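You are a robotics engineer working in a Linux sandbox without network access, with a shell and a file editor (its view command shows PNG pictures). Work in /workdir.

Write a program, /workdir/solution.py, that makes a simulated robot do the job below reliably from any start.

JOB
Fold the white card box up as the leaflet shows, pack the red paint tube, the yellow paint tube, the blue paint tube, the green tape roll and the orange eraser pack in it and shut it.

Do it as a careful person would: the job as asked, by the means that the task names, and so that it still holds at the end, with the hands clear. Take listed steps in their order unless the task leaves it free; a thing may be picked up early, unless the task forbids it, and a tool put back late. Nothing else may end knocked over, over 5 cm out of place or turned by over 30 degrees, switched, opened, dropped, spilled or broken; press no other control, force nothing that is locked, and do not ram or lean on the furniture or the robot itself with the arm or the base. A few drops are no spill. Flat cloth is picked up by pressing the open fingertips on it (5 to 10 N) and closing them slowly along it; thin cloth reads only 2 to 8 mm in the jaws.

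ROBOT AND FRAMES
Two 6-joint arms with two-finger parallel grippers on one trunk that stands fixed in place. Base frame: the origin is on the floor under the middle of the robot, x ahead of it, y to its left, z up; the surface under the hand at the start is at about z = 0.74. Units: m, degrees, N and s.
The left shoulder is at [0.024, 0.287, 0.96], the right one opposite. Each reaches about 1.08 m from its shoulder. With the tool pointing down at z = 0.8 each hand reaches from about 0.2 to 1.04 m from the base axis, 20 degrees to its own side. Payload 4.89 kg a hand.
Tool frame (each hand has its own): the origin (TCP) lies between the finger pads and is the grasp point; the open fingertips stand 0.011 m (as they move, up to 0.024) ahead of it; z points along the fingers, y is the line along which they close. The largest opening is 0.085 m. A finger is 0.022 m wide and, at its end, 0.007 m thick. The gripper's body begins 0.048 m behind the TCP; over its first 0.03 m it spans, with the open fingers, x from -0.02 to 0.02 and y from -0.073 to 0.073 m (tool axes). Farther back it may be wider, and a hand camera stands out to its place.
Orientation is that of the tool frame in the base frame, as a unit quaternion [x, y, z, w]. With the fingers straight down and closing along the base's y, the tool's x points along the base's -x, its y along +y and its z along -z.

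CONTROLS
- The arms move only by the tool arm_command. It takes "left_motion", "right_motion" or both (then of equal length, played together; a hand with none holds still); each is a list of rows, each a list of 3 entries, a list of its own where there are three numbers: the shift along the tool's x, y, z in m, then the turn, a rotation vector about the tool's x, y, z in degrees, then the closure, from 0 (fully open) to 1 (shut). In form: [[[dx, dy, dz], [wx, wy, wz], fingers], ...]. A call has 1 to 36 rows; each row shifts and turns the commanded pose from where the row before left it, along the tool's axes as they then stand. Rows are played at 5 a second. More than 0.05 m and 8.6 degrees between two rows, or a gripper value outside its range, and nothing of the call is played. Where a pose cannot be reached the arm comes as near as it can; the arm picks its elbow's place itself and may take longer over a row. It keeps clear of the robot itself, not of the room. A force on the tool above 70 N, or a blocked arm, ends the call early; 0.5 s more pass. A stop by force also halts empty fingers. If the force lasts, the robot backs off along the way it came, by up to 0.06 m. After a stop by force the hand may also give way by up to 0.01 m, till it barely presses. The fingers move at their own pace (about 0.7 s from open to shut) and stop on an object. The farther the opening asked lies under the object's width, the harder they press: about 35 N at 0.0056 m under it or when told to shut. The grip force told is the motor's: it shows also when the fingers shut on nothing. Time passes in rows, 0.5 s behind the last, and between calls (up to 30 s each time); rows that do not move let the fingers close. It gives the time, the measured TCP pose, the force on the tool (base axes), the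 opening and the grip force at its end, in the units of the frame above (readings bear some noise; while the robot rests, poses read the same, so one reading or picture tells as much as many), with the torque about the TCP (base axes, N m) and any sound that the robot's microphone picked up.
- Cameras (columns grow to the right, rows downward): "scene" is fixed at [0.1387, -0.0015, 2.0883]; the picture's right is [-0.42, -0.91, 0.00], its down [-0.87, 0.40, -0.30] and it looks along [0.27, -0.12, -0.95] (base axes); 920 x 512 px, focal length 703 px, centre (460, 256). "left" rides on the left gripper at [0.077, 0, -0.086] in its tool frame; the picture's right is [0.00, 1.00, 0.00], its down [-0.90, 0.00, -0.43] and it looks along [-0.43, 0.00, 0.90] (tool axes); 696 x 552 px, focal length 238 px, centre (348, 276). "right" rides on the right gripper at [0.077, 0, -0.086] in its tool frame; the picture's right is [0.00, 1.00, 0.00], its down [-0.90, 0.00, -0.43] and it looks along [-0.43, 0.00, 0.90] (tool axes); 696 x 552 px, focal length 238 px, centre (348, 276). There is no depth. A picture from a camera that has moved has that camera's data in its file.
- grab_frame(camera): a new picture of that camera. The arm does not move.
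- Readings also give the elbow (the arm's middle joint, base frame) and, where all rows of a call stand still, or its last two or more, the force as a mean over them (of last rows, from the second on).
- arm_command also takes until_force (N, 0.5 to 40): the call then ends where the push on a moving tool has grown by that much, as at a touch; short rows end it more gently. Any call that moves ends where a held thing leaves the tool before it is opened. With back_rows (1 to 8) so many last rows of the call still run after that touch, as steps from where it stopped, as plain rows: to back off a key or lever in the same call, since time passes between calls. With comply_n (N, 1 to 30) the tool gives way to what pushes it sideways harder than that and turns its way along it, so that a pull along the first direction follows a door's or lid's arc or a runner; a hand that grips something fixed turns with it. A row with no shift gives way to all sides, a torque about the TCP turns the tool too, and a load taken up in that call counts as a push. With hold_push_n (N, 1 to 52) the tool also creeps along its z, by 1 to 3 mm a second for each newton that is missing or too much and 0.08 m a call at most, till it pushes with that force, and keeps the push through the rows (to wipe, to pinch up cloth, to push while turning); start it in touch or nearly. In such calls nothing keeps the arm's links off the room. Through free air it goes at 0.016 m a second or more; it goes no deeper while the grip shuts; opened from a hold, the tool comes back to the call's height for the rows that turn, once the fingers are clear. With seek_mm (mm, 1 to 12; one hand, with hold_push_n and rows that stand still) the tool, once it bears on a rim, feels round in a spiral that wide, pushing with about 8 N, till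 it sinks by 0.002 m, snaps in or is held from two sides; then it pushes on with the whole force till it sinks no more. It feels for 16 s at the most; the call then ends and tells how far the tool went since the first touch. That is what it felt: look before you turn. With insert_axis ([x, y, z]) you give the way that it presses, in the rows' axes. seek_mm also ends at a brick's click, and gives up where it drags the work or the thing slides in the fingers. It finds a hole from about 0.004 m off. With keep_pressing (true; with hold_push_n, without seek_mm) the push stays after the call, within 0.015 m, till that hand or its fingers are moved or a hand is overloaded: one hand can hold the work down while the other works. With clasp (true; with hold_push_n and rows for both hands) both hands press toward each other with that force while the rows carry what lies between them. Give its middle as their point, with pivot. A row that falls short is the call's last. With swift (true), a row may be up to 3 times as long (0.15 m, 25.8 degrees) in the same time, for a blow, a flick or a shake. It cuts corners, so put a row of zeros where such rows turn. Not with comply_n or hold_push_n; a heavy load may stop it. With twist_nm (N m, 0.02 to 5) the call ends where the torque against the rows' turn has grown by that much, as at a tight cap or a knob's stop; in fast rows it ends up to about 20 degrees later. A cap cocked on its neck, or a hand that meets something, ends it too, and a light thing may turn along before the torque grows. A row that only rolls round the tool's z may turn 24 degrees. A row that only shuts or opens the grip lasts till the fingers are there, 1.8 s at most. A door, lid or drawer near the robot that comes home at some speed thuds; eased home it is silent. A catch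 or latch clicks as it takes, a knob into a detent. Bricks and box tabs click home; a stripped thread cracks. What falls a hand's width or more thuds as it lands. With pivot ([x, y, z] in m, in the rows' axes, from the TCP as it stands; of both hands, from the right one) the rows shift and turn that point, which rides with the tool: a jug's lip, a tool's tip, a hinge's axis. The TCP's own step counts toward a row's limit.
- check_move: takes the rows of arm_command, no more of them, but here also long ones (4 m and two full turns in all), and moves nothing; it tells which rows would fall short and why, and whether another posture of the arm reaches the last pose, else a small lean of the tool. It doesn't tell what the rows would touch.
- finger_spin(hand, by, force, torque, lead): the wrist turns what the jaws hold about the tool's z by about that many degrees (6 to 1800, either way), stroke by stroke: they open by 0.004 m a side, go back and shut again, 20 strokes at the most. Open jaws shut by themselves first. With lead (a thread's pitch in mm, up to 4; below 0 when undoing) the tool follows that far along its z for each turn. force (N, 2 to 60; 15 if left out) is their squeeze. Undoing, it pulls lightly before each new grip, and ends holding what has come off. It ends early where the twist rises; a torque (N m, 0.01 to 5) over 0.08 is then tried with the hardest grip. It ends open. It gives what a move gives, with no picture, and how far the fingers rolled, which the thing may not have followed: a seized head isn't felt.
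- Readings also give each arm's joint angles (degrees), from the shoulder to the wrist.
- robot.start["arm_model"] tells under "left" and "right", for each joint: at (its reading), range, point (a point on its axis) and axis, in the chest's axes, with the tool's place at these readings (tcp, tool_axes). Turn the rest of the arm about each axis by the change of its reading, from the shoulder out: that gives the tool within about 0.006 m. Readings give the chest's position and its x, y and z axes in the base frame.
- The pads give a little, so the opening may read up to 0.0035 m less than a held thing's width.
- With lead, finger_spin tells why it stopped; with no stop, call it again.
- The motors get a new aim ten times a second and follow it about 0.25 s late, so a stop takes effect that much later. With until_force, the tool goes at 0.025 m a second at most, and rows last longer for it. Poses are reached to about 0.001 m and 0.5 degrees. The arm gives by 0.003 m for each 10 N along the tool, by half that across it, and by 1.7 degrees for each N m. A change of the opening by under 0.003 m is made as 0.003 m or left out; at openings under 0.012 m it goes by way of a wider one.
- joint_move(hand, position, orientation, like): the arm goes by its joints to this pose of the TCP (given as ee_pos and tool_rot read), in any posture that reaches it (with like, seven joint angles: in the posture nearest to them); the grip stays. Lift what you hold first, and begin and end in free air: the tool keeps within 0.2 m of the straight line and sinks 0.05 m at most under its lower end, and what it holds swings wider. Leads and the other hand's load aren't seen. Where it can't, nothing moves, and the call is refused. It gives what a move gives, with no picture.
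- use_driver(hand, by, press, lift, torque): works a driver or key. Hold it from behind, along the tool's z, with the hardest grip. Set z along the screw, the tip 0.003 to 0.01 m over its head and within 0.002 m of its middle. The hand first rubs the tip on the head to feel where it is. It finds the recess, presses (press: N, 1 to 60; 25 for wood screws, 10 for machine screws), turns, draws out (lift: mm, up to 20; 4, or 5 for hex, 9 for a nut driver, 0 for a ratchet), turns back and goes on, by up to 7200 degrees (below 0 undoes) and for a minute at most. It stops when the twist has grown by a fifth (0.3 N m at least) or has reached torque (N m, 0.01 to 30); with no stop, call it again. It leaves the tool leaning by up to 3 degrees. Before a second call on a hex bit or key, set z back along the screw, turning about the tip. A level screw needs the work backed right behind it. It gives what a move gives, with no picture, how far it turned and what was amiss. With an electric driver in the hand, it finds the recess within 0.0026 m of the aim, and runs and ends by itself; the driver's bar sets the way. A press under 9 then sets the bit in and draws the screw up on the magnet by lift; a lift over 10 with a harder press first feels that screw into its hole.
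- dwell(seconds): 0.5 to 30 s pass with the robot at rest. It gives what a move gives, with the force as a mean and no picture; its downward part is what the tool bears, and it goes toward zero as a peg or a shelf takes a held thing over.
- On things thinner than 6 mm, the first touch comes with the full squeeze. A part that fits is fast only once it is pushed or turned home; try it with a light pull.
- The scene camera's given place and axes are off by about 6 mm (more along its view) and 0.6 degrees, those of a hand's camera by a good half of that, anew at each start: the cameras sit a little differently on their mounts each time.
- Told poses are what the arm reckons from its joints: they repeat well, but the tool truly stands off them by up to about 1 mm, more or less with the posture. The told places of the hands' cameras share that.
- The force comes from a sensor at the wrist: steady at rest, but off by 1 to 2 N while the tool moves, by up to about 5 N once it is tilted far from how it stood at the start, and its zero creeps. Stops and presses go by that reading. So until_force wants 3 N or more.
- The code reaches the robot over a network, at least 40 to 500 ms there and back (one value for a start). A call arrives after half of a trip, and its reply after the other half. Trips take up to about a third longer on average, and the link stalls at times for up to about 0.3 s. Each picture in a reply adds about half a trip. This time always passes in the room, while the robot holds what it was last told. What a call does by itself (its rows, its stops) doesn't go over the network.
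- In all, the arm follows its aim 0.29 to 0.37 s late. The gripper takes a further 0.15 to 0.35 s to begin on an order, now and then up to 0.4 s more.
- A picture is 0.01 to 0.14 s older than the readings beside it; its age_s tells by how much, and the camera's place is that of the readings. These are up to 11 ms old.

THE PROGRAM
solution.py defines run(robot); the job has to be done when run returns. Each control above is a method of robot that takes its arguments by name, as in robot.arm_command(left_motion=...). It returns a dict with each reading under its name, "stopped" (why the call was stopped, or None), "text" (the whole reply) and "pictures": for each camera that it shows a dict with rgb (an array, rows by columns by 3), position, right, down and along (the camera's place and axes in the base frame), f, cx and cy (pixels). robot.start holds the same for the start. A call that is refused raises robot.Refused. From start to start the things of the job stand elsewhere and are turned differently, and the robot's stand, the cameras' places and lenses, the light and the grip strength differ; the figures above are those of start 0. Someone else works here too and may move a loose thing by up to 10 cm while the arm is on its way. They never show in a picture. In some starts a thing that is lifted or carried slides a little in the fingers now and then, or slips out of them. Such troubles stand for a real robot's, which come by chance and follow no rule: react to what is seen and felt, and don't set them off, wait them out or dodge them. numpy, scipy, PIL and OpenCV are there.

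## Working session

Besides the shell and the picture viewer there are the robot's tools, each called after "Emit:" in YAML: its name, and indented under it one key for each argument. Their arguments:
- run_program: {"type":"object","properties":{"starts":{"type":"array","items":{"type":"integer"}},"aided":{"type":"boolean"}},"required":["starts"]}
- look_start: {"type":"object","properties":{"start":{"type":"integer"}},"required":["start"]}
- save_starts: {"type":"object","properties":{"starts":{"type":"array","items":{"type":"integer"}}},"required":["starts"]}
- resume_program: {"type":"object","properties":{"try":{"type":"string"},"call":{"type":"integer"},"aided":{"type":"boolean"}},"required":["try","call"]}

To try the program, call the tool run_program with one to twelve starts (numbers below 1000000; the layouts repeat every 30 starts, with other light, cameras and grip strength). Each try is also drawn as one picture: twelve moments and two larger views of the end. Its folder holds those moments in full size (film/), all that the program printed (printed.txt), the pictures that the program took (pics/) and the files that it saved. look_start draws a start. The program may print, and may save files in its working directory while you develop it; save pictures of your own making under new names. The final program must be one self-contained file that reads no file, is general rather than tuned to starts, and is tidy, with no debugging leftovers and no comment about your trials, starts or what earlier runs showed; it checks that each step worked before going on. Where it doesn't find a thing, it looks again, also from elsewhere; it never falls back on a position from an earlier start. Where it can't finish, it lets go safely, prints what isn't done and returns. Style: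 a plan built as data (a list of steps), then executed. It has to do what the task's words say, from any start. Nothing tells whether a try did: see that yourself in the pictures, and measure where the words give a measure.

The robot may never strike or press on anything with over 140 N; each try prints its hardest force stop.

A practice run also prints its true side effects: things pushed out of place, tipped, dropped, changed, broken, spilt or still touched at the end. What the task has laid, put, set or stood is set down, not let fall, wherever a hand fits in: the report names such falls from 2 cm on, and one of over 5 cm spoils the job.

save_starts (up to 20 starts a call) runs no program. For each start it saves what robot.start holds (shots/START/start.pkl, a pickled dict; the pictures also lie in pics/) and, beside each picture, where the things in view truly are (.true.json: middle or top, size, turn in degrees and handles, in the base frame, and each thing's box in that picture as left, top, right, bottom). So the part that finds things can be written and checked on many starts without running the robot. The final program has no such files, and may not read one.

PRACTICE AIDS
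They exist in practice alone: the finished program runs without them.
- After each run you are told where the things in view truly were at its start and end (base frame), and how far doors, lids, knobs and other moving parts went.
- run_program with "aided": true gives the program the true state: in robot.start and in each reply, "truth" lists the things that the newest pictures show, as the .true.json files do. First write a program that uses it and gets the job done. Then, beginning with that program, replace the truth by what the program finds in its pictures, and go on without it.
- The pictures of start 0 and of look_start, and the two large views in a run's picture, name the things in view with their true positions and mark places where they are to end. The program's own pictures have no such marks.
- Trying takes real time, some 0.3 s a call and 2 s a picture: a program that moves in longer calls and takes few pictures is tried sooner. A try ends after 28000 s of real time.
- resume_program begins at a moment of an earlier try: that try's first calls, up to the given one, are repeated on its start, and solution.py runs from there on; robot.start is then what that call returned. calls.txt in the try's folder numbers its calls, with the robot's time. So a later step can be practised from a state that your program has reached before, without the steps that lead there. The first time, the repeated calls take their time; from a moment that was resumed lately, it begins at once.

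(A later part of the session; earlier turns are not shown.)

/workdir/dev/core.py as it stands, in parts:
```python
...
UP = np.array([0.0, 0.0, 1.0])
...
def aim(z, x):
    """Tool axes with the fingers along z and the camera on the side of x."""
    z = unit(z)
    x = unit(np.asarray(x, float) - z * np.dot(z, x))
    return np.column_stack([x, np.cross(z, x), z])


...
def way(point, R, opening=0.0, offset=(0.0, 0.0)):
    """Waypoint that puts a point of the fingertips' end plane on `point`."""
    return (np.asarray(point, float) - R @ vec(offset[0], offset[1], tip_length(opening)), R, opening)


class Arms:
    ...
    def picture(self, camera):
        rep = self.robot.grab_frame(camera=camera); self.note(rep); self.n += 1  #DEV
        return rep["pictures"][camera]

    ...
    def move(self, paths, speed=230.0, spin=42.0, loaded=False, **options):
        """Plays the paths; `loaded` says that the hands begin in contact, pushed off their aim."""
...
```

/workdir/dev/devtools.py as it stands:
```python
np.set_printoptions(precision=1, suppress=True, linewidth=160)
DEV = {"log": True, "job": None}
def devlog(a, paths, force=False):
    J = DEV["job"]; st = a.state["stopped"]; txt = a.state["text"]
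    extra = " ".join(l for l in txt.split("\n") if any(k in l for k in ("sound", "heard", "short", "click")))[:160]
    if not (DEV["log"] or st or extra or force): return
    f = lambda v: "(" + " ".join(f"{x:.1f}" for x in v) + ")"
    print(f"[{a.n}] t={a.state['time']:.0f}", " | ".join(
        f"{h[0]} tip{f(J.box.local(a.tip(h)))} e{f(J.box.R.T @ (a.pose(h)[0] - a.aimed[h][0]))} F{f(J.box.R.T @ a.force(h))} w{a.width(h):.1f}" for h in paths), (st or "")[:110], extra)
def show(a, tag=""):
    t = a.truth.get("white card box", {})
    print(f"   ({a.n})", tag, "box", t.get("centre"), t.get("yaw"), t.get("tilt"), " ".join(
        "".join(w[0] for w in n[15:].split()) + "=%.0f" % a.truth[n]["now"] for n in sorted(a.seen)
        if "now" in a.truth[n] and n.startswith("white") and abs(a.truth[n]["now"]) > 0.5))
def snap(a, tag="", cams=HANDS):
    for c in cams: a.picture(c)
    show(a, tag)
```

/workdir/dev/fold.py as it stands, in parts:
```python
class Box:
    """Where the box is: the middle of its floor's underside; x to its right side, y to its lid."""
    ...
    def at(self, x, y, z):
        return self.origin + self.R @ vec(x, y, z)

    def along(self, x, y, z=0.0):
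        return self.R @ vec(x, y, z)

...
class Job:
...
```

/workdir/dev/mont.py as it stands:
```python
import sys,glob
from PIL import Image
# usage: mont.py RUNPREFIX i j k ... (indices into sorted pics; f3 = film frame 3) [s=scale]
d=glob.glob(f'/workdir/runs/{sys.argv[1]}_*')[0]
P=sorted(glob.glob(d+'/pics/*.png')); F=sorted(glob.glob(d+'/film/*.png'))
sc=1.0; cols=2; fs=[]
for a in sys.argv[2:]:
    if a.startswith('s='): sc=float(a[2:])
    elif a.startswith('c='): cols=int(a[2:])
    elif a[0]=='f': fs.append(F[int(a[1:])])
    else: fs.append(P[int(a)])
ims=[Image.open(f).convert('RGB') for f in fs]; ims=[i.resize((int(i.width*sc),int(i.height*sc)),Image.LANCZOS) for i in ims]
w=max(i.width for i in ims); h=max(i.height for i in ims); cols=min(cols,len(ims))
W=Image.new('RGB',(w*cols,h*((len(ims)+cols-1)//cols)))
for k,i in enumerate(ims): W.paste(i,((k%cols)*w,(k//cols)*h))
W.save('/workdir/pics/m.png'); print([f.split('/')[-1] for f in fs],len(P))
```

Emit:
resume_program:
  try: "017_start8"
  call: 52
  aided: true

```text
start 8: the program ran to its end; ended at 177 s after 41 calls; force stops 0; side effects: kit box is still touched; kit box front is still touched; kit box inner is still touched; picture: runs/018_start8/film.png
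truly, at the start (base frame, m): white card box middle [0.532, -0.016, 0.741], turned -93.0 degrees; red paint tube middle [0.536, 0.268, 0.75], turned 150.0 degrees; white card box inside top [0.533, -0.016, 0.743], turned -93.0 degrees; yellow paint tube middle [0.399, 0.303, 0.75], turned -117.0 degrees; blue paint tube middle [0.766, 0.25, 0.75], turned 175.0 degrees; green tape roll middle [0.626, -0.249, 0.749], turned -163.0 degrees; orange eraser pack middle [0.704, -0.205, 0.749], turned 163.0 degrees; brass post bar middle [0.642, 0.412, 0.778], turned -90.0 degrees; leather washer middle [0.585, 0.412, 0.758], turned 90.0 degrees; white card box right lid wing middle [0.707, -0.134, 0.741], turned to 0.0 degrees (shut 90.0, open 0.0); white card box right back ear middle [0.617, -0.14, 0.741], turned to 0.0 degrees (shut 90.0, open 0.0); leather washer middle [0.535, 0.412, 0.758], turned 90.0 degrees; fittings board middle [0.545, 0.412, 0.749], turned -90.0 degrees; white card box left back ear middle [0.629, 0.098, 0.741], turned to 0.0 degrees (shut 90.0, open 0.0); brass thumb nut middle [0.485, 0.412, 0.754], turned 90.0 degrees; white card box left side middle [0.538, 0.103, 0.741], turned to 0.0 degrees (shut 90.0, open 0.0)
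truly, at the end (base frame, m): white card box middle [0.534, -0.016, 0.741], turned -93.0 degrees; red paint tube middle [0.536, 0.268, 0.75], turned 150.0 degrees; white card box inside top [0.536, -0.016, 0.743], turned -93.0 degrees; yellow paint tube middle [0.399, 0.303, 0.75], turned -117.0 degrees; blue paint tube middle [0.766, 0.25, 0.75], turned 175.0 degrees; green tape roll middle [0.626, -0.249, 0.749], turned -163.0 degrees; orange eraser pack middle [0.704, -0.205, 0.749], turned 163.0 degrees; white card box wall top middle [0.468, -0.012, 0.787], turned to 86.8 degrees (shut 90.0, open 0.0); white card box inner wall middle [0.478, -0.013, 0.766], turned to 76.2 degrees (shut 90.0, open 0.0); white card box front wall middle [0.465, -0.012, 0.764], turned to 88.5 degrees (shut 90.0, open 0.0); white card box right front ear middle [0.465, -0.08, 0.764], turned to 89.5 degrees (shut 90.0, open 0.0); white card box left side middle [0.54, 0.08, 0.764], turned to 90.5 degrees (shut 90.0, open 0.0); white card box left back ear middle [0.602, 0.051, 0.764], turned to 94.3 degrees (shut 90.0, open 0.0); white card box back wall middle [0.626, -0.021, 0.741], turned to 0.0 degrees (shut 90.0, open 0.0); white card box right side middle [0.529, -0.112, 0.764], turned to 90.6 degrees (shut 90.0, open 0.0); white card box right back ear middle [0.594, -0.09, 0.764], turned to 95.4 degrees (shut 90.0, open 0.0)
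truly, parts that move: white card box right lid wing turns from 90 (shut) to 0 (open) degrees: 0 at the start, 0 to 0 on the way, 0 at the end; white card box right back ear turns from 90 (shut) to 0 (open) degrees: 0 at the start, -37.2 to 162.6 on the way, 95.4 at the end; white card box left back ear turns from 90 (shut) to 0 (open) degrees: 0 at the start, -37.1 to 161 on the way, 94.3 at the end; white card box left side turns from 90 (shut) to 0 (open) degrees: 0 at the start, 0 to 92.1 on the way, 90.5 at the end; white card box right side turns from 90 (shut) to 0 (open) degrees: 92.1 at the start, 83.3 to 92.1 on the way, 90.6 at the end; white card box front wall turns from 90 (shut) to 0 (open) degrees: 0 at the start, 0 to 91 on the way, 88.5 at the end; white card box back wall turns from 90 (shut) to 0 (open) degrees: 0 at the start, 0 to 0 on the way, 0 at the end; white card box right front ear turns from 90 (shut) to 0 (open) degrees: -37.2 at the start, -37.2 to 153.2 on the way, 89.5 at the end
0.9 0.8) F(0.6 -0.9 5.7) w0.0  
   (21) 72 box [0.535, -0.016, 0.741] -93.0 0 fw=91 iw=11 lbe=94 lfe=96 ls=84 rfe=96 rs=84 wt=52
[22] t=160 r tip(23.9 -38.8 57.1) e(-0.0 1.4 1.1) F(0.4 0.3 4.8) w0.0  
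   (22) 84 box [0.535, -0.016, 0.741] -93.0 0 fw=91 iw=11 lbe=94 lfe=98 ls=85 rfe=98 rs=85 wt=63
   (24)  box [0.535, -0.016, 0.741] -93.0 0 fw=91 iw=11 lbe=94 lfe=98 ls=85 rfe=98 rs=85 wt=64
[25] t=163 r tip(23.7 -56.7 56.6) e(-0.3 1.5 0.6) F(2.4 0.9 4.7) w36.0  
   (27) open box [0.535, -0.016, 0.741] -93.0 0 fw=90 iw=10 lbe=94 lfe=97 ls=85 rfe=97 rs=85 wt=68
[28] t=165 r tip(23.7 -56.7 46.1) e(-0.3 1.5 1.1) F(1.4 1.5 4.7) w36.0  
   (28) 45 box [0.535, -0.016, 0.741] -93.0 0 fw=88 iw=10 lbe=94 lfe=95 ls=89 rfe=95 rs=89 wt=87
[29] t=166 r tip(23.7 -56.3 37.2) e(-0.2 1.9 2.2) F(1.7 0.4 7.8) w36.0  
   (29) 35 box [0.535, -0.016, 0.741] -93.0 0 fw=90 iw=14 lbe=94 lfe=92 ls=90 rfe=93 rs=90 wt=98
[30] t=167 r tip(23.4 -56.6 29.7) e(-0.6 1.6 2.7) F(1.8 1.7 8.0) w36.4  
   (30) 27 box [0.535, -0.016, 0.741] -93.0 0 fw=90 iw=31 lbe=94 lfe=92 ls=90 rfe=92 rs=91 wt=98
[31] t=168 r tip(23.4 -56.6 21.6) e(-0.6 1.6 1.6) F(0.5 1.2 5.0) w36.0  
   (31) 20 box [0.535, -0.016, 0.741] -93.0 0 fw=90 iw=43 lbe=94 lfe=92 ls=90 rfe=92 rs=91 wt=98
   (33) down box [0.535, -0.016, 0.741] -93.0 0 fw=90 iw=41 lbe=94 lfe=92 ls=90 rfe=92 rs=91 wt=98
[34] t=170 r tip(23.6 -54.0 20.8) e(-0.3 1.4 0.7) F(0.1 1.2 3.3) w30.4  
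   (34) 30 box [0.535, -0.016, 0.741] -93.0 0 fw=90 iw=42 lbe=94 lfe=91 ls=90 rfe=91 rs=91 wt=98
1.8
[35] t=171 r tip(23.8 -56.3 20.3) e(-0.3 1.7 0.3) F(1.7 1.8 2.7) w25.9  
   (35) 25 box [0.535, -0.016, 0.741] -93.0 0 fw=90 iw=48 lbe=94 lfe=90 ls=90 rfe=90 rs=91 wt=98
5.4
[36] t=172 r tip(23.5 -59.1 19.4) e(-0.5 1.5 -0.6) F(1.3 2.9 0.9) w20.6  
   (36) 20 box [0.535, -0.016, 0.741] -93.0 0 fw=89 iw=58 lbe=94 lfe=90 ls=90 rfe=90 rs=91 wt=98
4.1
[37] t=174 r tip(23.2 -59.8 19.3) e(-0.7 2.5 -0.8) F(-1.3 5.9 0.2) w19.9  
   (37) 16 box [0.535, -0.016, 0.741] -93.0 0 fw=89 iw=61 lbe=94 lfe=90 ls=90 rfe=90 rs=91 wt=97
13.6
[38] t=176 r tip(23.2 -61.2 19.5) e(-0.8 3.0 -0.7) F(0.6 7.0 -0.2) w18.9  
   (38) 12 box [0.535, -0.016, 0.741] -93.0 0 fw=89 iw=67 lbe=94 lfe=90 ls=90 rfe=90 rs=91 wt=93
22.9
[39] t=177 r tip(23.0 -61.9 19.5) e(-1.0 3.6 -0.6) F(-2.1 6.6 -0.2) w17.8  
   (39) 9 box [0.534, -0.016, 0.741] -93.0 0 fw=88 iw=74 lbe=94 lfe=90 ls=90 rfe=90 rs=91 wt=88
39.3
   (41) pinched box [0.534, -0.016, 0.741] -93.0 0 fw=88 iw=76 lbe=94 lfe=90 ls=90 rfe=90 rs=91 wt=87
```

```bash
cd /workdir; head -42 runs/018_start8/printed.txt | cut -c1-150; python3 dev/mont.py 018 -4 -3 -2 -1 s=0.9 c=2
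```

```text
[1] t=132 l tip(-15.7 -0.8 101.6) e(-0.4 -0.1 -8.7) F(0.4 0.2 0.1) w0.0 | r tip(73.4 -89.6 106.1) e(0.0 -0.2 0.0) F(0.1 0.0 -0.3) w0.0  
[2] t=135 l tip(-37.9 1.1 16.0) e(0.3 0.5 -0.7) F(-0.8 0.9 -0.2) w0.0 | r tip(24.4 -177.5 101.9) e(0.4 -0.6 0.4) F(0.3 0.8 -0.6) w0.0  
[3] t=136 l tip(-38.1 1.3 7.2) e(0.2 0.6 8.6) F(-2.8 -5.2 20.4) w0.0  
   (5)  box [0.534, -0.016, 0.741] -93.0 0 lbe=94 lfe=89 ls=83 rbe=95 rfe=90
[6] t=138 r tip(23.8 -176.8 6.8) e(-0.2 0.6 -0.7) F(0.3 0.2 0.1) w0.0  
[7] t=141 r tip(23.8 -168.2 8.1) e(-0.3 -1.0 0.2) F(1.0 -2.2 -1.0) w0.0  
   (7) first box [0.535, -0.016, 0.741] -93.0 0 fw=4 iw=1 lbe=94 lfe=89 ls=83 rbe=95 rfe=90 wt=2
[8] t=142 r tip(24.3 -176.2 3.4) e(0.3 -1.0 0.9) F(0.3 0.3 -0.3) w0.0  
   (8) ajar box [0.535, -0.016, 0.741] -93.0 0 fw=1 iw=1 lbe=94 lfe=89 ls=83 rbe=95 rfe=90 wt=1
[9] t=147 r tip(23.7 -137.7 65.2) e(-0.2 0.3 -0.7) F(-0.5 -1.8 -1.3) w0.0  
   (9) second box [0.535, -0.016, 0.741] -93.0 0 fw=40 iw=7 lbe=94 lfe=89 ls=83 rbe=95 rfe=90 wt=8
[10] t=148 r tip(23.3 -126.5 69.8) e(-0.6 -0.2 1.2) F(2.4 -5.9 3.9) w0.0  
   (10) 55 box [0.535, -0.016, 0.741] -93.0 0 fw=45 iw=9 lbe=94 lfe=89 ls=83 rbe=95 rfe=90 wt=10
[11] t=149 r tip(23.4 -116.4 73.5) e(-0.6 -0.8 2.7) F(0.4 -7.1 7.2) w0.0  
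   (11) 62 box [0.535, -0.016, 0.741] -93.0 0 fw=45 iw=14 lbe=94 lfe=89 ls=83 rbe=95 rfe=90 wt=20
[12] t=150 r tip(23.3 -104.9 75.3) e(-0.7 -0.4 1.6) F(1.5 -4.7 4.5) w0.0  
   (12) 70 box [0.535, -0.016, 0.741] -93.0 0 fw=45 iw=14 lbe=94 lfe=89 ls=83 rbe=95 rfe=90 wt=34
[13] t=152 r tip(23.4 -90.7 79.7) e(-0.6 0.6 0.9) F(0.1 -3.4 2.3) w0.0  
   (13) 80 box [0.535, -0.016, 0.741] -93.0 0 fw=54 iw=12 lbe=94 lfe=89 ls=83 rbe=95 rfe=90 wt=39
[14] t=153 r tip(23.1 -77.1 81.0) e(-0.8 0.4 0.7) F(-0.3 -3.1 3.0) w0.0  
   (14) 90 box [0.535, -0.016, 0.741] -93.0 0 fw=64 iw=12 lbe=94 lfe=89 ls=83 rbe=95 rfe=90 wt=39
   (16)  box [0.535, -0.016, 0.741] -93.0 0 fw=64 iw=12 lbe=94 lfe=89 ls=83 rbe=95 rfe=90 wt=39
[17] t=154 r tip(23.3 -66.7 82.4) e(-0.6 0.2 0.2) F(-1.7 -2.1 2.2) w0.0  
   (17) 15 box [0.535, -0.016, 0.741] -93.0 0 fw=72 iw=10 lbe=94 lfe=89 ls=83 rbe=95 rfe=90 wt=38
[18] t=156 r tip(23.4 -57.8 80.5) e(-0.5 1.0 1.1) F(0.7 -1.5 2.9) w0.0  
   (18) 30 box [0.535, -0.016, 0.741] -93.0 0 fw=78 iw=10 lbe=94 lfe=89 ls=83 rfe=90 rs=83 wt=39
[19] t=157 r tip(23.6 -50.6 74.8) e(-0.3 1.0 0.1) F(0.3 -1.3 3.4) w0.0  
   (19) 45 box [0.535, -0.016, 0.741] -93.0 0 fw=84 iw=10 lbe=94 lfe=89 ls=83 rfe=90 rs=83 wt=42
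[20] t=158 r tip(24.1 -44.9 69.2) e(0.2 0.8 0.8) F(0.6 -2.3 3.7) w0.0  
   (20) 60 box [0.535, -0.016, 0.741] -93.0 0 fw=91 iw=9 lbe=94 lfe=94 ls=84 rfe=94 rs=83 wt=42
[21] t=159 r tip(23.7 -41.4 63.2) e(-0.2 0.9 0.8) F(0.6 -0.9 5.7) w0.0  
   (21) 72 box [0.535, -0.016, 0.741] -93.0 0 fw=91 iw=11 lbe=94 lfe=96 ls=84 rfe=96 rs=84 wt=52
[22] t=160 r tip(23.9 -38.8 57.1) e(-0.0 1.4 1.1) F(0.4 0.3 4.8) w0.0  
   (22) 84 box [0.535, -0.016, 0.741] -93.0 0 fw=91 iw=11 lbe=94 lfe=98 ls=85 rfe=98 rs=85 wt=63
   (24)  box [0.535, -0.016, 0.741] -93.0 0 fw=91 iw=11 lbe=94 lfe=98 ls=85 rfe=98 rs=85 wt=64
[25] t=163 r tip(23.7 -56.7 56.6) e(-0.3 1.5 0.6) F(2.4 0.9 4.7) w36.0  
   (27) open box [0.535, -0.016, 0.741] -93.0 0 fw=90 iw=10 lbe=94 lfe=97 ls=85 rfe=97 rs=85 wt=68
[28] t=165 r tip(23.7 -56.7 46.1) e(-0.3 1.5 1.1) F(1.4 1.5 4.7) w36.0  
   (28) 45 box [0.535, -0.016, 0.741] -93.0 0 fw=88 iw=10 lbe=94 lfe=95 ls=89 rfe=95 rs=89 wt=87
[29] t=166 r tip(23.7 -56.3 37.2) e(-0.2 1.9 2.2) F(1.7 0.4 7.8) w36.0  
   (29) 35 box [0.535, -0.016, 0.741] -93.0 0 fw=90 iw=14 lbe=94 lfe=92 ls=90 rfe=93 rs=90 wt=98
[30] t=167 r tip(23.4 -56.6 29.7) e(-0.6 1.6 2.7) F(1.8 1.7 8.0) w36.4  
['108_left.png', '109_right.png', '117_left.png', '118_right.png'] 12
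```

View /workdir/pics/m.png

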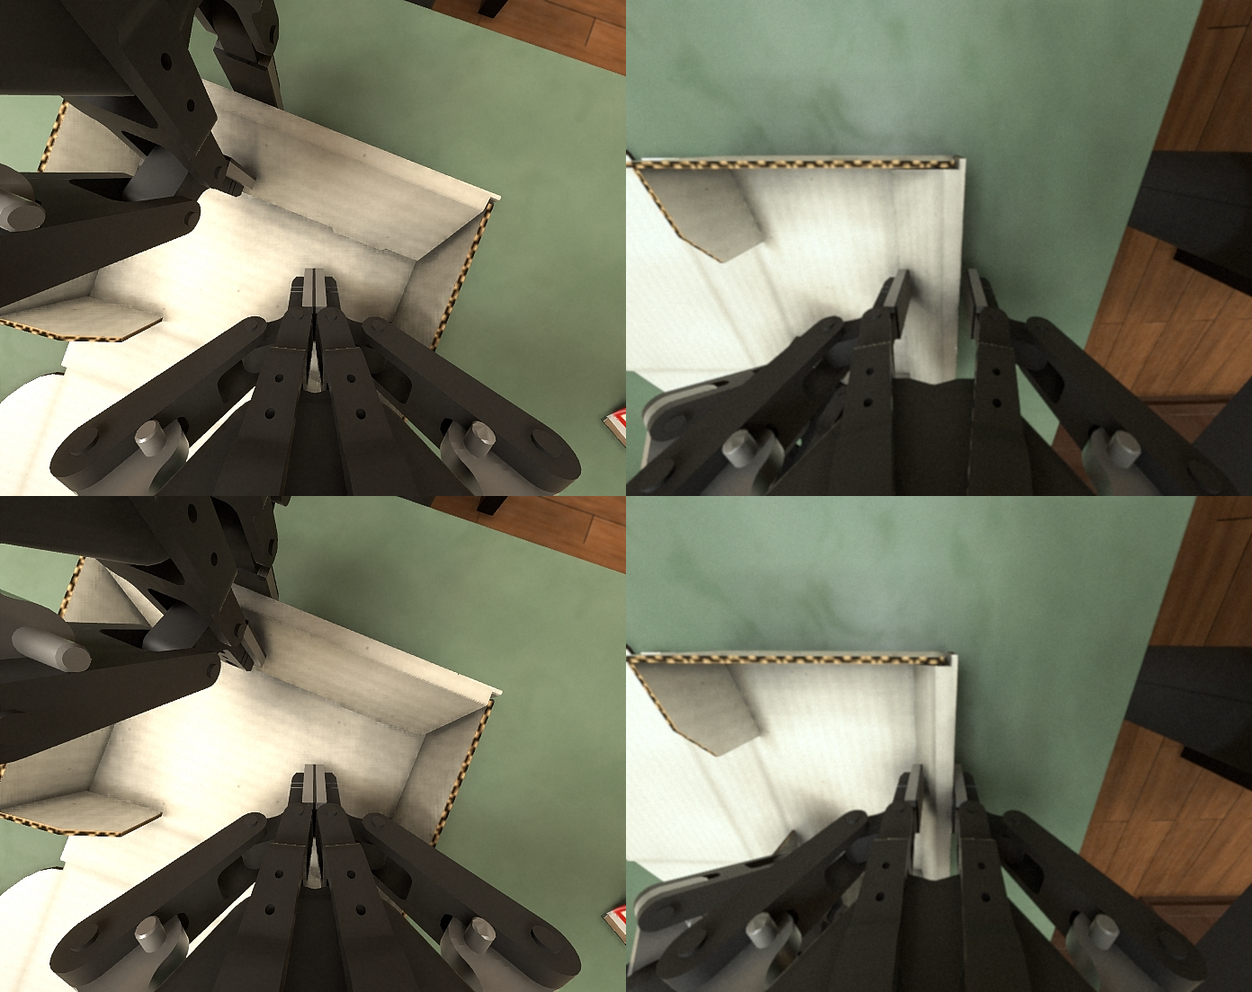

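```bash
cd /workdir
cat > dev/e4.py <<'EOF'
def run(robot):
    J=Job(robot); arms=a=J.arms
    box=J.box=Box([535,-16.,740.],-93.0)
    a.opening={'left':0.0,'right':36.0}; hand='right'; x=24
    R=aim(-UP,box.along(1,0))
    jaws = lambda pad, z, w: way(box.at(x, pad - w / 2, z), R, w)
    a.move({hand:[jaws(-70.5+30,12,30)]},speed=20)
    for w,z in ((26,12), (22,13.5), (18,15.5), (15,17), (12,18), (9,18),(9,15),(9,12)):
        arms.move({hand: [jaws(-70.5 + w, z, w)] * 3}, speed=30, loaded=True)
        show(arms, w); print(arms.state[hand + "_finger_force"])
    snap(a,'pinched')
    arms.move({hand: [jaws(-70.5 + 9+6, 13, 21)] * 3}, speed=30, loaded=True)
    show(a,'open')
    arms.move({hand: [jaws(-70.5 + 9+6, 100, 21)]},loaded=True)
    snap(a,'free')
EOF
cd dev; cat core.py devtools.py fold.py e4.py > ../solution.py
```

```text
(no output)
```

Emit:
resume_program:
  try: "018_start8"
  call: 85
  aided: true

```text
start 8: the program ran to its end; ended at 185 s after 15 calls; force stops 0; side effects: kit box is still touched; picture: runs/019_start8/film.png
truly, at the start (base frame, m): white card box middle [0.532, -0.016, 0.741], turned -93.0 degrees; red paint tube middle [0.536, 0.268, 0.75], turned 150.0 degrees; white card box inside top [0.533, -0.016, 0.743], turned -93.0 degrees; yellow paint tube middle [0.399, 0.303, 0.75], turned -117.0 degrees; blue paint tube middle [0.766, 0.25, 0.75], turned 175.0 degrees; green tape roll middle [0.626, -0.249, 0.749], turned -163.0 degrees; orange eraser pack middle [0.704, -0.205, 0.749], turned 163.0 degrees; brass post bar middle [0.642, 0.412, 0.778], turned -90.0 degrees; leather washer middle [0.585, 0.412, 0.758], turned 90.0 degrees; white card box right lid wing middle [0.707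, -0.134, 0.741], turned to 0.0 degrees (shut 90.0, open 0.0); white card box right back ear middle [0.617, -0.14, 0.741], turned to 0.0 degrees (shut 90.0, open 0.0); leather washer middle [0.535, 0.412, 0.758], turned 90.0 degrees; fittings board middle [0.545, 0.412, 0.749], turned -90.0 degrees; white card box left back ear middle [0.629, 0.098, 0.741], turned to 0.0 degrees (shut 90.0, open 0.0); brass thumb nut middle [0.485, 0.412, 0.754], turned 90.0 degrees; white card box left side middle [0.538, 0.103, 0.741], turned to 0.0 degrees (shut 90.0, open 0.0)
truly, at the end (base frame, m): white card box middle [0.534, -0.016, 0.741], turned -93.0 degrees; red paint tube middle [0.536, 0.268, 0.75], turned 150.0 degrees; white card box inside top [0.536, -0.016, 0.743], turned -93.0 degrees; yellow paint tube middle [0.399, 0.303, 0.75], turned -117.0 degrees; blue paint tube middle [0.766, 0.25, 0.75], turned 175.0 degrees; green tape roll middle [0.626, -0.249, 0.749], turned -163.0 degrees; orange eraser pack middle [0.704, -0.205, 0.749], turned 163.0 degrees; white card box left side middle [0.54, 0.08, 0.764], turned to 90.5 degrees (shut 90.0, open 0.0); white card box left back ear middle [0.602, 0.051, 0.764], turned to 94.3 degrees (shut 90.0, open 0.0); white card box wall top middle [0.468, -0.012, 0.788], turned to 70.0 degrees (shut 90.0, open 0.0); white card box inner wall middle [0.473, -0.013, 0.767], turned to 106.9 degrees (shut 90.0, open 0.0); white card box front wall middle [0.465, -0.012, 0.764], turned to 89.6 degrees (shut 90.0, open 0.0); white card box back wall middle [0.626, -0.021, 0.741], turned to 0.0 degrees (shut 90.0, open 0.0); white card box right back ear middle [0.594, -0.09, 0.764], turned to 95.4 degrees (shut 90.0, open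 0.0); white card box right side middle [0.529, -0.112, 0.764], turned to 90.6 degrees (shut 90.0, open 0.0); white card box lid middle [0.712, -0.026, 0.742], turned to -0.0 degrees (shut 90.0, open 0.0)
truly, parts that move: white card box right lid wing turns from 90 (shut) to 0 (open) degrees: 0 at the start, 0 to 0 on the way, 0 at the end; white card box right back ear turns from 90 (shut) to 0 (open) degrees: 0 at the start, 0 to 95.4 on the way, 95.4 at the end; white card box left back ear turns from 90 (shut) to 0 (open) degrees: 0 at the start, 0 to 94.3 on the way, 94.3 at the end; white card box left side turns from 90 (shut) to 0 (open) degrees: 0 at the start, 0 to 90.5 on the way, 90.5 at the end; white card box right front ear turns from 90 (shut) to 0 (open) degrees: 89.6 at the start, 89.5 to 97.7 on the way, 89.6 at the end; white card box left front ear turns from 90 (shut) to 0 (open) degrees: 89 at the start, 89 to 97.6 on the way, 89.6 at the end; white card box front wall turns from 90 (shut) to 0 (open) degrees: 0 at the start, 0 to 91 on the way, 89.6 at the end; white card box back wall turns from 90 (shut) to 0 (open) degrees: 0 at the start, 0 to 0 on the way, 0 at the end
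[1] t=170 r tip(24.3 -55.3 11.2) e(0.3 0.2 -0.8) F(-1.0 2.5 2.6) w29.7  
[2] t=172 r tip(24.2 -57.2 10.6) e(0.1 0.3 -1.4) F(0.8 4.1 1.0) w26.2  
   (2) 26 box [0.535, -0.016, 0.741] -93.0 0 fw=90 iw=56 lbe=94 lfe=90 ls=90 rfe=90 rs=91 wt=98
1.8
[3] t=173 r tip(24.3 -59.0 11.6) e(0.2 0.4 -2.0) F(-0.1 4.4 -0.4) w23.4  
   (3) 22 box [0.535, -0.016, 0.741] -93.0 0 fw=89 iw=60 lbe=94 lfe=90 ls=90 rfe=90 rs=91 wt=97
3.5
[4] t=174 r tip(24.3 -60.2 12.1) e(0.3 1.0 -3.6) F(-0.8 6.5 -5.6) w22.0  
   (4) 18 box [0.535, -0.016, 0.741] -93.0 0 fw=89 iw=67 lbe=94 lfe=90 ls=90 rfe=90 rs=91 wt=93
15.6
[5] t=176 r tip(24.0 -62.5 12.5) e(0.0 0.3 -4.5) F(-0.8 4.8 -5.7) w18.5  
   (5) 15 box [0.535, -0.016, 0.741] -93.0 0 fw=88 iw=84 lbe=94 lfe=90 ls=90 rfe=90 rs=91 wt=82
13.7
[6] t=177 r tip(24.2 -64.1 13.0) e(0.3 0.3 -5.1) F(-2.4 5.8 -7.6) w15.7  
   (6) 12 box [0.535, -0.016, 0.741] -93.0 0 fw=89 iw=95 lbe=94 lfe=90 ls=90 rfe=90 rs=91 wt=75
12.6
[7] t=178 r tip(24.2 -65.9 13.2) e(0.3 0.2 -4.8) F(-1.0 5.3 -8.8) w11.5  
   (7) 9 box [0.534, -0.016, 0.741] -93.0 0 fw=90 iw=106 lbe=94 lfe=90 ls=90 rfe=90 rs=91 wt=70
8.6
[8] t=180 r tip(24.3 -66.0 13.2) e(0.3 0.1 -1.8) F(0.3 5.1 -1.1) w11.2  
   (8) 9 box [0.534, -0.016, 0.741] -93.0 0 fw=90 iw=107 lbe=94 lfe=90 ls=90 rfe=90 rs=91 wt=70
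8.0
[9] t=181 r tip(24.2 -66.0 13.2) e(0.2 0.1 1.2) F(1.6 3.1 6.3) w11.2  
   (9) 9 box [0.534, -0.016, 0.741] -93.0 0 fw=90 iw=107 lbe=94 lfe=90 ls=90 rfe=90 rs=91 wt=70
7.5
   (11) pinched box [0.534, -0.016, 0.741] -93.0 0 fw=90 iw=107 lbe=94 lfe=90 ls=90 rfe=90 rs=91 wt=70
[12] t=183 r tip(24.2 -66.9 11.0) e(0.2 -0.9 -2.0) F(0.2 0.2 0.0) w20.6  
   (12) open box [0.534, -0.016, 0.741] -93.0 0 fw=90 iw=107 lbe=94 lfe=90 ls=90 rfe=90 rs=91 wt=70
[13] t=184 r tip(24.3 -67.6 97.6) e(0.4 -1.6 -2.4) F(0.7 0.0 -0.5) w20.6  
   (15) free box [0.534, -0.016, 0.741] -93.0 0 fw=90 iw=107 lbe=94 lfe=90 ls=90 rbe=95 rs=91 wt=70
```

```bash
cd /workdir; cat > dev/e4.py <<'EOF'
def run(robot):
    J=Job(robot); arms=a=J.arms
    box=J.box=Box([534.5,-16.,740.],-93.0)
    a.opening={'left':0.0,'right':21.0}; hand='right'; x=24
    R=aim(-UP,box.along(1,0))
    at=lambda z: way(box.at(x,-65,z),R,0)
    a.move({hand:[at(70)]*4}); a.move({hand:[at(54)]})
    a.picture('left'); a.picture('right')
    for z in (50,47,44,41,38):
        a.move({hand:[at(z)]},speed=15,loaded=True); show(a,z)
    print(a.state['text'][-900:]); print([k for k in a.state])
    a.move({hand:[at(100)]},loaded=True)
    snap(a,'free')
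EOF
cd dev; cat core.py devtools.py fold.py e4.py > ../solution.py
```

```text
(no output)
```

Emit:
resume_program:
  try: "019_start8"
  call: 98
  aided: true

```text
start 8: the program ran to its end; ended at 194 s after 12 calls; force stops 0; side effects: kit box is still touched; picture: runs/020_start8/film.png
truly, at the start (base frame, m): white card box middle [0.532, -0.016, 0.741], turned -93.0 degrees; red paint tube middle [0.536, 0.268, 0.75], turned 150.0 degrees; white card box inside top [0.533, -0.016, 0.743], turned -93.0 degrees; yellow paint tube middle [0.399, 0.303, 0.75], turned -117.0 degrees; blue paint tube middle [0.766, 0.25, 0.75], turned 175.0 degrees; green tape roll middle [0.626, -0.249, 0.749], turned -163.0 degrees; orange eraser pack middle [0.704, -0.205, 0.749], turned 163.0 degrees; brass post bar middle [0.642, 0.412, 0.778], turned -90.0 degrees; leather washer middle [0.585, 0.412, 0.758], turned 90.0 degrees; white card box right lid wing middle [0.707, -0.134, 0.741], turned to 0.0 degrees (shut 90.0, open 0.0); white card box right back ear middle [0.617, -0.14, 0.741], turned to 0.0 degrees (shut 90.0, open 0.0); leather washer middle [0.535, 0.412, 0.758], turned 90.0 degrees; fittings board middle [0.545, 0.412, 0.749], turned -90.0 degrees; white card box left back ear middle [0.629, 0.098, 0.741], turned to 0.0 degrees (shut 90.0, open 0.0); brass thumb nut middle [0.485, 0.412, 0.754], turned 90.0 degrees; white card box left side middle [0.538, 0.103, 0.741], turned to 0.0 degrees (shut 90.0, open 0.0)
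truly, at the end (base frame, m): white card box middle [0.535, -0.016, 0.741], turned -93.0 degrees; red paint tube middle [0.536, 0.268, 0.75], turned 150.0 degrees; white card box inside top [0.536, -0.016, 0.743], turned -93.0 degrees; yellow paint tube middle [0.399, 0.303, 0.75], turned -117.0 degrees; blue paint tube middle [0.766, 0.25, 0.75], turned 175.0 degrees; green tape roll middle [0.626, -0.249, 0.749], turned -163.0 degrees; orange eraser pack middle [0.704, -0.205, 0.749], turned 163.0 degrees; white card box left side middle [0.54, 0.08, 0.764], turned to 90.5 degrees (shut 90.0, open 0.0); white card box left back ear middle [0.602, 0.051, 0.764], turned to 94.3 degrees (shut 90.0, open 0.0); white card box wall top middle [0.469, -0.012, 0.788], turned to 70.2 degrees (shut 90.0, open 0.0); white card box inner wall middle [0.473, -0.013, 0.767], turned to 106.4 degrees (shut 90.0, open 0.0); white card box front wall middle [0.465, -0.012, 0.764], turned to 89.5 degrees (shut 90.0, open 0.0); white card box back wall middle [0.626, -0.021, 0.741], turned to 0.0 degrees (shut 90.0, open 0.0); white card box right back ear middle [0.594, -0.09, 0.764], turned to 95.4 degrees (shut 90.0, open 0.0); white card box right side middle [0.529, -0.112, 0.764], turned to 90.6 degrees (shut 90.0, open 0.0); white card box lid middle [0.713, -0.026, 0.742], turned to -0.0 degrees (shut 90.0, open 0.0)
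truly, parts that move: white card box right lid wing turns from 90 (shut) to 0 (open) degrees: 0 at the start, 0 to 0 on the way, 0 at the end; white card box right back ear turns from 90 (shut) to 0 (open) degrees: 0 at the start, 0 to 95.4 on the way, 95.4 at the end; white card box left back ear turns from 90 (shut) to 0 (open) degrees: 0 at the start, 0 to 94.3 on the way, 94.3 at the end; white card box left side turns from 90 (shut) to 0 (open) degrees: 0 at the start, 0 to 90.5 on the way, 90.5 at the end; white card box wall top turns from 90 (shut) to 0 (open) degrees: 97.5 at the start, 70 to 98 on the way, 70.2 at the end; white card box inner wall turns from 90 (shut) to 0 (open) degrees: 41.2 at the start, 41.2 to 106.9 on the way, 106.4 at the end; white card box front wall turns from 90 (shut) to 0 (open) degrees: 89.9 at the start, 88.5 to 89.9 on the way, 89.5 at the end; white card box right front ear turns from 90 (shut) to 0 (open) degrees: 91.6 at the start, 89.5 to 91.6 on the way, 89.6 at the end
[1] t=186 r tip(24.0 -64.6 70.6) e(0.0 0.5 0.6) F(0.6 -0.3 0.6) w0.0  
[2] t=187 r tip(24.4 -65.3 53.5) e(0.5 -0.3 -0.5) F(0.5 -0.3 0.5) w0.0  
[5] t=188 r tip(23.7 -65.0 50.1) e(-0.3 -0.0 0.1) F(0.3 0.3 0.4) w0.0  
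   (5) 50 box [0.534, -0.016, 0.741] -93.0 0 fw=90 iw=107 lbe=94 ls=90 rbe=95 rs=91 wt=70
[6] t=189 r tip(23.7 -64.8 49.7) e(-0.3 0.1 2.7) F(1.1 -0.1 6.4) w0.0  
   (6) 47 box [0.534, -0.016, 0.741] -93.0 0 fw=90 iw=107 lbe=94 ls=90 rbe=95 rs=91 wt=70
[7] t=190 r tip(23.8 -64.7 49.5) e(-0.2 0.2 5.5) F(2.4 -1.3 13.7) w0.0  
   (7) 44 box [0.534, -0.016, 0.741] -93.0 0 fw=90 iw=106 lbe=94 ls=90 rbe=95 rs=91 wt=70
[8] t=191 r tip(23.8 -64.7 49.5) e(-0.2 0.2 8.5) F(3.8 -3.3 21.9) w0.0  
   (8) 41 box [0.535, -0.016, 0.741] -93.0 0 fw=90 iw=106 lbe=94 ls=90 rbe=95 rs=91 wt=70
[9] t=192 r tip(23.7 -64.6 49.4) e(-0.2 0.3 11.4) F(4.9 -4.9 29.0) w0.0  
   (9) 38 box [0.535, -0.016, 0.741] -93.0 0 fw=90 iw=106 lbe=94 ls=90 rbe=95 rs=91 wt=70
time: 192.1
left_ee_pos: [0.5472, 0.0246, 0.7691]
left_tool_rot: [-0.157, 0.964, -0.036, -0.21]
left_contact_force: [-1.5, 1.2, 20.4]
left_torque: [-0.13, 0.06, 0.04]
left_width: 0.0
left_finger_force: 30.0
left_joint angles: [20.6, 41.6, 0.0, 89.1, 111.2, 74.6, 36.4]
left_elbow: [0.3223, 0.3141, 1.278]
right_ee_pos: [0.4686, -0.0364, 0.8134]
right_tool_rot: [-0.69, 0.724, -0.001, 0.003]
right_contact_force: [-5.1, -4.6, 29.0]
right_torque: [-0.09, 0.18, 0.01]
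right_width: 0.0
right_finger_force: 29.9
right_joint angles: [29.4, 25.1, 0.0, 112.7, 138.1, 90.1, -58.0]
right_elbow: [0.2141, -0.3251, 1.3451]
right joints allow a turn about the tool's z of: [230.0, -110.0]
chest position: [-0.0009, -0.0002, 0.9599]
chest axes: [[1.0, 0.0, 0.001], [0.0, 1.0, 0.0001], [-0.001, -0.0001, 1.0]]
['stopped', 'text', 'time', 'left_ee_pos', 'left_tool_rot', 'left_contact_force', 'left_torque', 'left_width', 'left_finger_force', 'left_joint angles', 'left_elbow', 'right_ee_pos', 'right_tool_rot', 'right_contact_force', 'right_torque', 'right_width', 'right_finger_force', 'right_joint angles', 'right_elbow', "right joints allow a turn about the tool's z of", 'chest position', 'chest axes', 'truth', 'pictures']
[10] t=193 r tip(23.6 -65.2 99.4) e(-0.3 -0.2 -0.6) F(0.5 0.0 0.4) w0.0  
   (12) free box [0.535, -0.016, 0.741] -93.0 0 fw=90 iw=106 lbe=94 ls=90 rbe=95 rs=91 wt=70
```

```bash
cd /workdir; python3 - <<'EOF'
from PIL import Image; import glob
f=sorted(glob.glob('runs/020_start8/pics/*left.png'))[-1]
im=Image.open(f).crop((280,60,600,280)).resize((1120,770),Image.LANCZOS); im.save('pics/m.png')
EOF
cat > dev/e4.py <<'EOF'
def run(robot):
    J=Job(robot); arms=a=J.arms
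    box=J.box=Box([534.5,-16.,740.],-93.0)
    a.opening={'left':0.0,'right':9.0}; hand='right'; x=24
    R=aim(-UP,box.along(1,0))
    jaws = lambda pad, z, w: way(box.at(x, pad - w / 2, z), R, w)
    for w,z in ((5.5,16),(5.5,13),(5.5,10),(5.5,7)):
        arms.move({hand: [jaws(-66 + w/2, z, w)] * 4}, speed=30, loaded=True)
        show(arms, w); print(arms.state[hand + "_finger_force"], a.state['text'][:200] if 'time'!=a.state['text'][:4] else '')
    snap(a,'pinched')
    arms.move({hand: [jaws(-70.5 + 9+6, 13, 21)] * 3}, speed=30, loaded=True)
    show(a,'open')
    arms.move({hand: [jaws(-70.5 + 9+6, 100, 21)]},loaded=True)
    snap(a,'free')
    at=lambda z: way(box.at(x,-65,z),R,0)
    a.move({hand:[at(70)]*4}); a.move({hand:[at(54)]})
    for z in (47,44,41):
        a.move({hand:[at(z)]},speed=15,loaded=True); show(a,z)
    a.move({hand:[at(100)]},loaded=True)
    snap(a,'free')
EOF
cd dev; cat core.py devtools.py fold.py e4.py > ../solution.py
```

```text
(no output)
```

View /workdir/pics/m.png

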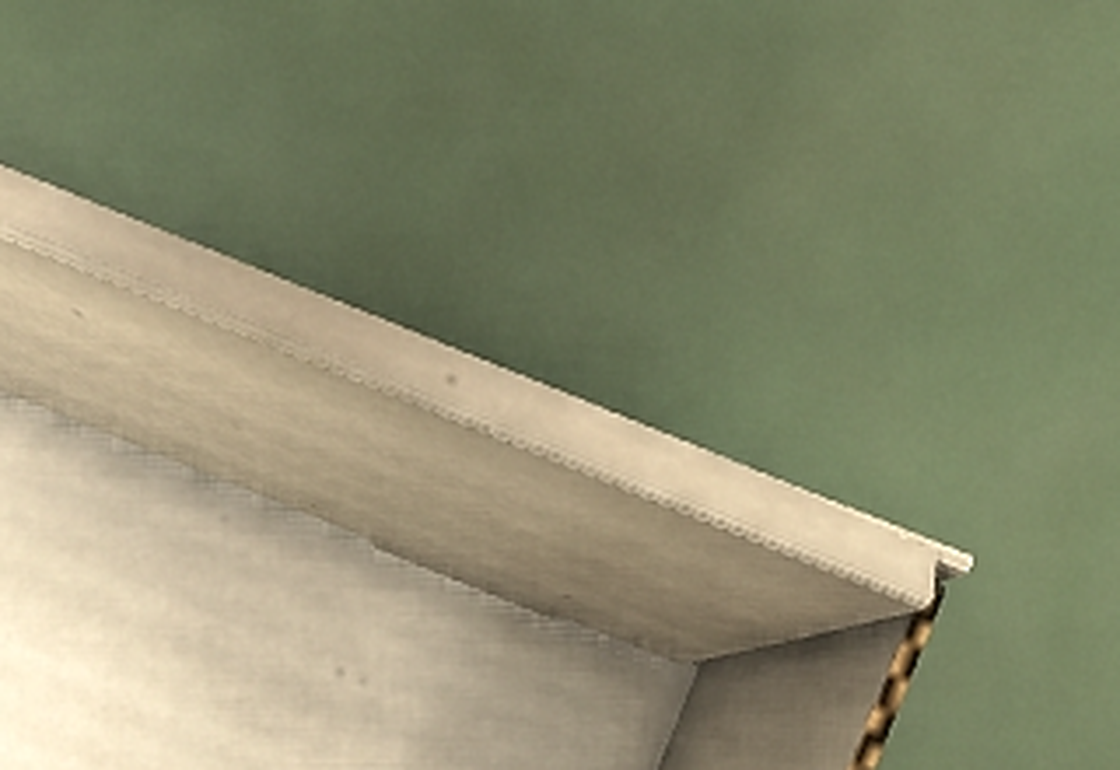

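Emit:
resume_program:
  try: "019_start8"
  call: 93
  aided: true

```text
start 8: the program ran to its end; ended at 196 s after 18 calls; force stops 0; side effects: kit box is still touched; picture: runs/021_start8/film.png
truly, at the start (base frame, m): white card box middle [0.532, -0.016, 0.741], turned -93.0 degrees; red paint tube middle [0.536, 0.268, 0.75], turned 150.0 degrees; white card box inside top [0.533, -0.016, 0.743], turned -93.0 degrees; yellow paint tube middle [0.399, 0.303, 0.75], turned -117.0 degrees; blue paint tube middle [0.766, 0.25, 0.75], turned 175.0 degrees; green tape roll middle [0.626, -0.249, 0.749], turned -163.0 degrees; orange eraser pack middle [0.704, -0.205, 0.749], turned 163.0 degrees; brass post bar middle [0.642, 0.412, 0.778], turned -90.0 degrees; leather washer middle [0.585, 0.412, 0.758], turned 90.0 degrees; white card box right lid wing middle [0.707, -0.134, 0.741], turned to 0.0 degrees (shut 90.0, open 0.0); white card box right back ear middle [0.617, -0.14, 0.741], turned to 0.0 degrees (shut 90.0, open 0.0); leather washer middle [0.535, 0.412, 0.758], turned 90.0 degrees; fittings board middle [0.545, 0.412, 0.749], turned -90.0 degrees; white card box left back ear middle [0.629, 0.098, 0.741], turned to 0.0 degrees (shut 90.0, open 0.0); brass thumb nut middle [0.485, 0.412, 0.754], turned 90.0 degrees; white card box left side middle [0.538, 0.103, 0.741], turned to 0.0 degrees (shut 90.0, open 0.0)
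truly, at the end (base frame, m): white card box middle [0.534, -0.016, 0.741], turned -93.0 degrees; red paint tube middle [0.536, 0.268, 0.75], turned 150.0 degrees; white card box inside top [0.536, -0.016, 0.743], turned -93.0 degrees; yellow paint tube middle [0.399, 0.303, 0.75], turned -117.0 degrees; blue paint tube middle [0.766, 0.25, 0.75], turned 175.0 degrees; green tape roll middle [0.626, -0.249, 0.749], turned -163.0 degrees; orange eraser pack middle [0.704, -0.205, 0.749], turned 163.0 degrees; white card box left side middle [0.54, 0.08, 0.764], turned to 90.5 degrees (shut 90.0, open 0.0); white card box left back ear middle [0.602, 0.051, 0.764], turned to 94.3 degrees (shut 90.0, open 0.0); white card box wall top middle [0.468, -0.012, 0.787], turned to 84.9 degrees (shut 90.0, open 0.0); white card box inner wall middle [0.472, -0.013, 0.765], turned to 94.2 degrees (shut 90.0, open 0.0); white card box front wall middle [0.465, -0.012, 0.764], turned to 89.4 degrees (shut 90.0, open 0.0); white card box back wall middle [0.626, -0.021, 0.741], turned to 0.0 degrees (shut 90.0, open 0.0); white card box right back ear middle [0.594, -0.09, 0.764], turned to 95.4 degrees (shut 90.0, open 0.0); white card box right side middle [0.529, -0.112, 0.764], turned to 90.6 degrees (shut 90.0, open 0.0); white card box lid middle [0.712, -0.026, 0.742], turned to -0.0 degrees (shut 90.0, open 0.0)
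truly, parts that move: white card box right lid wing turns from 90 (shut) to 0 (open) degrees: 0 at the start, 0 to 0 on the way, 0 at the end; white card box right back ear turns from 90 (shut) to 0 (open) degrees: 0 at the start, 0 to 95.4 on the way, 95.4 at the end; white card box left back ear turns from 90 (shut) to 0 (open) degrees: 0 at the start, 0 to 94.3 on the way, 94.3 at the end; white card box left side turns from 90 (shut) to 0 (open) degrees: 0 at the start, 0 to 90.5 on the way, 90.5 at the end; white card box wall top turns from 90 (shut) to 0 (open) degrees: 97.5 at the start, 70 to 98 on the way, 84.9 at the end; white card box inner wall turns from 90 (shut) to 0 (open) degrees: 41.2 at the start, 41.2 to 109.4 on the way, 94.2 at the end; white card box front wall turns from 90 (shut) to 0 (open) degrees: 89.9 at the start, 88.5 to 90 on the way, 89.4 at the end; white card box right front ear turns from 90 (shut) to 0 (open) degrees: 91.6 at the start, 89.5 to 91.6 on the way, 89.6 at the end
[1] t=181 r tip(24.1 -66.5 13.0) e(0.1 -0.4 -3.0) F(-1.1 3.5 -5.0) w9.1  
   (1) 5.5 box [0.534, -0.016, 0.741] -93.0 0 fw=90 iw=109 lbe=94 ls=90 rbe=95 rfe=90 rs=91 wt=71
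14.2 
[2] t=183 r tip(24.1 -66.5 13.0) e(0.1 -0.4 0.0) F(-0.1 2.3 -1.2) w9.1  
   (2) 5.5 box [0.534, -0.016, 0.741] -93.0 0 fw=90 iw=109 lbe=94 ls=90 rbe=95 rfe=90 rs=91 wt=71
14.6 
[3] t=184 r tip(24.1 -66.5 13.0) e(0.1 -0.4 3.0) F(1.5 0.6 6.6) w9.1  
   (3) 5.5 box [0.534, -0.016, 0.741] -93.0 0 fw=90 iw=109 lbe=94 ls=90 rbe=95 rfe=90 rs=91 wt=71
14.7 
[4] t=186 r tip(24.0 -66.4 12.7) e(0.1 -0.4 5.7) F(2.5 -1.2 13.2) w9.1  
   (4) 5.5 box [0.534, -0.016, 0.741] -93.0 0 fw=90 iw=106 lbe=94 ls=90 rbe=95 rfe=90 rs=91 wt=74
15.6 
   (6) pinched box [0.534, -0.016, 0.741] -93.0 0 fw=90 iw=106 lbe=94 ls=90 rbe=95 rfe=90 rs=91 wt=74
[7] t=187 r tip(24.0 -67.1 12.9) e(0.0 -1.1 -0.1) F(0.2 0.2 -0.2) w20.3  
   (7) open box [0.534, -0.016, 0.741] -93.0 0 fw=90 iw=102 lbe=94 ls=90 rbe=95 rfe=90 rs=91 wt=76
[8] t=188 r tip(23.9 -67.7 100.1) e(-0.0 -1.7 0.1) F(0.5 -0.6 -0.6) w20.3  
   (10) free box [0.534, -0.016, 0.741] -93.0 0 fw=90 iw=102 lbe=94 ls=90 rbe=95 rs=91 wt=77
[11] t=190 r tip(24.6 -64.4 70.0) e(0.3 0.6 0.0) F(0.7 0.1 0.6) w0.0  
[12] t=191 r tip(23.1 -65.9 53.5) e(-0.8 -1.0 -0.5) F(0.4 0.0 -0.1) w0.0  
[13] t=192 r tip(23.3 -64.7 48.4) e(-0.6 0.2 1.4) F(0.3 0.3 4.6) w0.0  heard: click, click
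   (13) 47 box [0.534, -0.016, 0.741] -93.0 0 fw=89 iw=98 lbe=94 ls=90 rbe=95 rs=91 wt=81
[14] t=194 r tip(23.3 -64.5 48.2) e(-0.7 0.4 4.2) F(2.2 -1.1 11.5) w0.0  
   (14) 44 box [0.534, -0.016, 0.741] -93.0 0 fw=90 iw=98 lbe=94 ls=90 rbe=95 rs=91 wt=81
[15] t=194 r tip(23.3 -64.1 48.0) e(-0.6 0.7 7.0) F(1.2 -0.3 17.6) w0.0  
   (15) 41 box [0.534, -0.016, 0.741] -93.0 0 fw=90 iw=94 lbe=94 ls=90 rbe=95 rs=91 wt=85
[16] t=196 r tip(24.0 -65.1 99.6) e(0.1 -0.1 -0.4) F(0.5 -0.3 -0.7) w0.0  
   (18) free box [0.534, -0.016, 0.741] -93.0 0 fw=89 iw=94 lbe=94 ls=90 rbe=95 rs=91 wt=85
```

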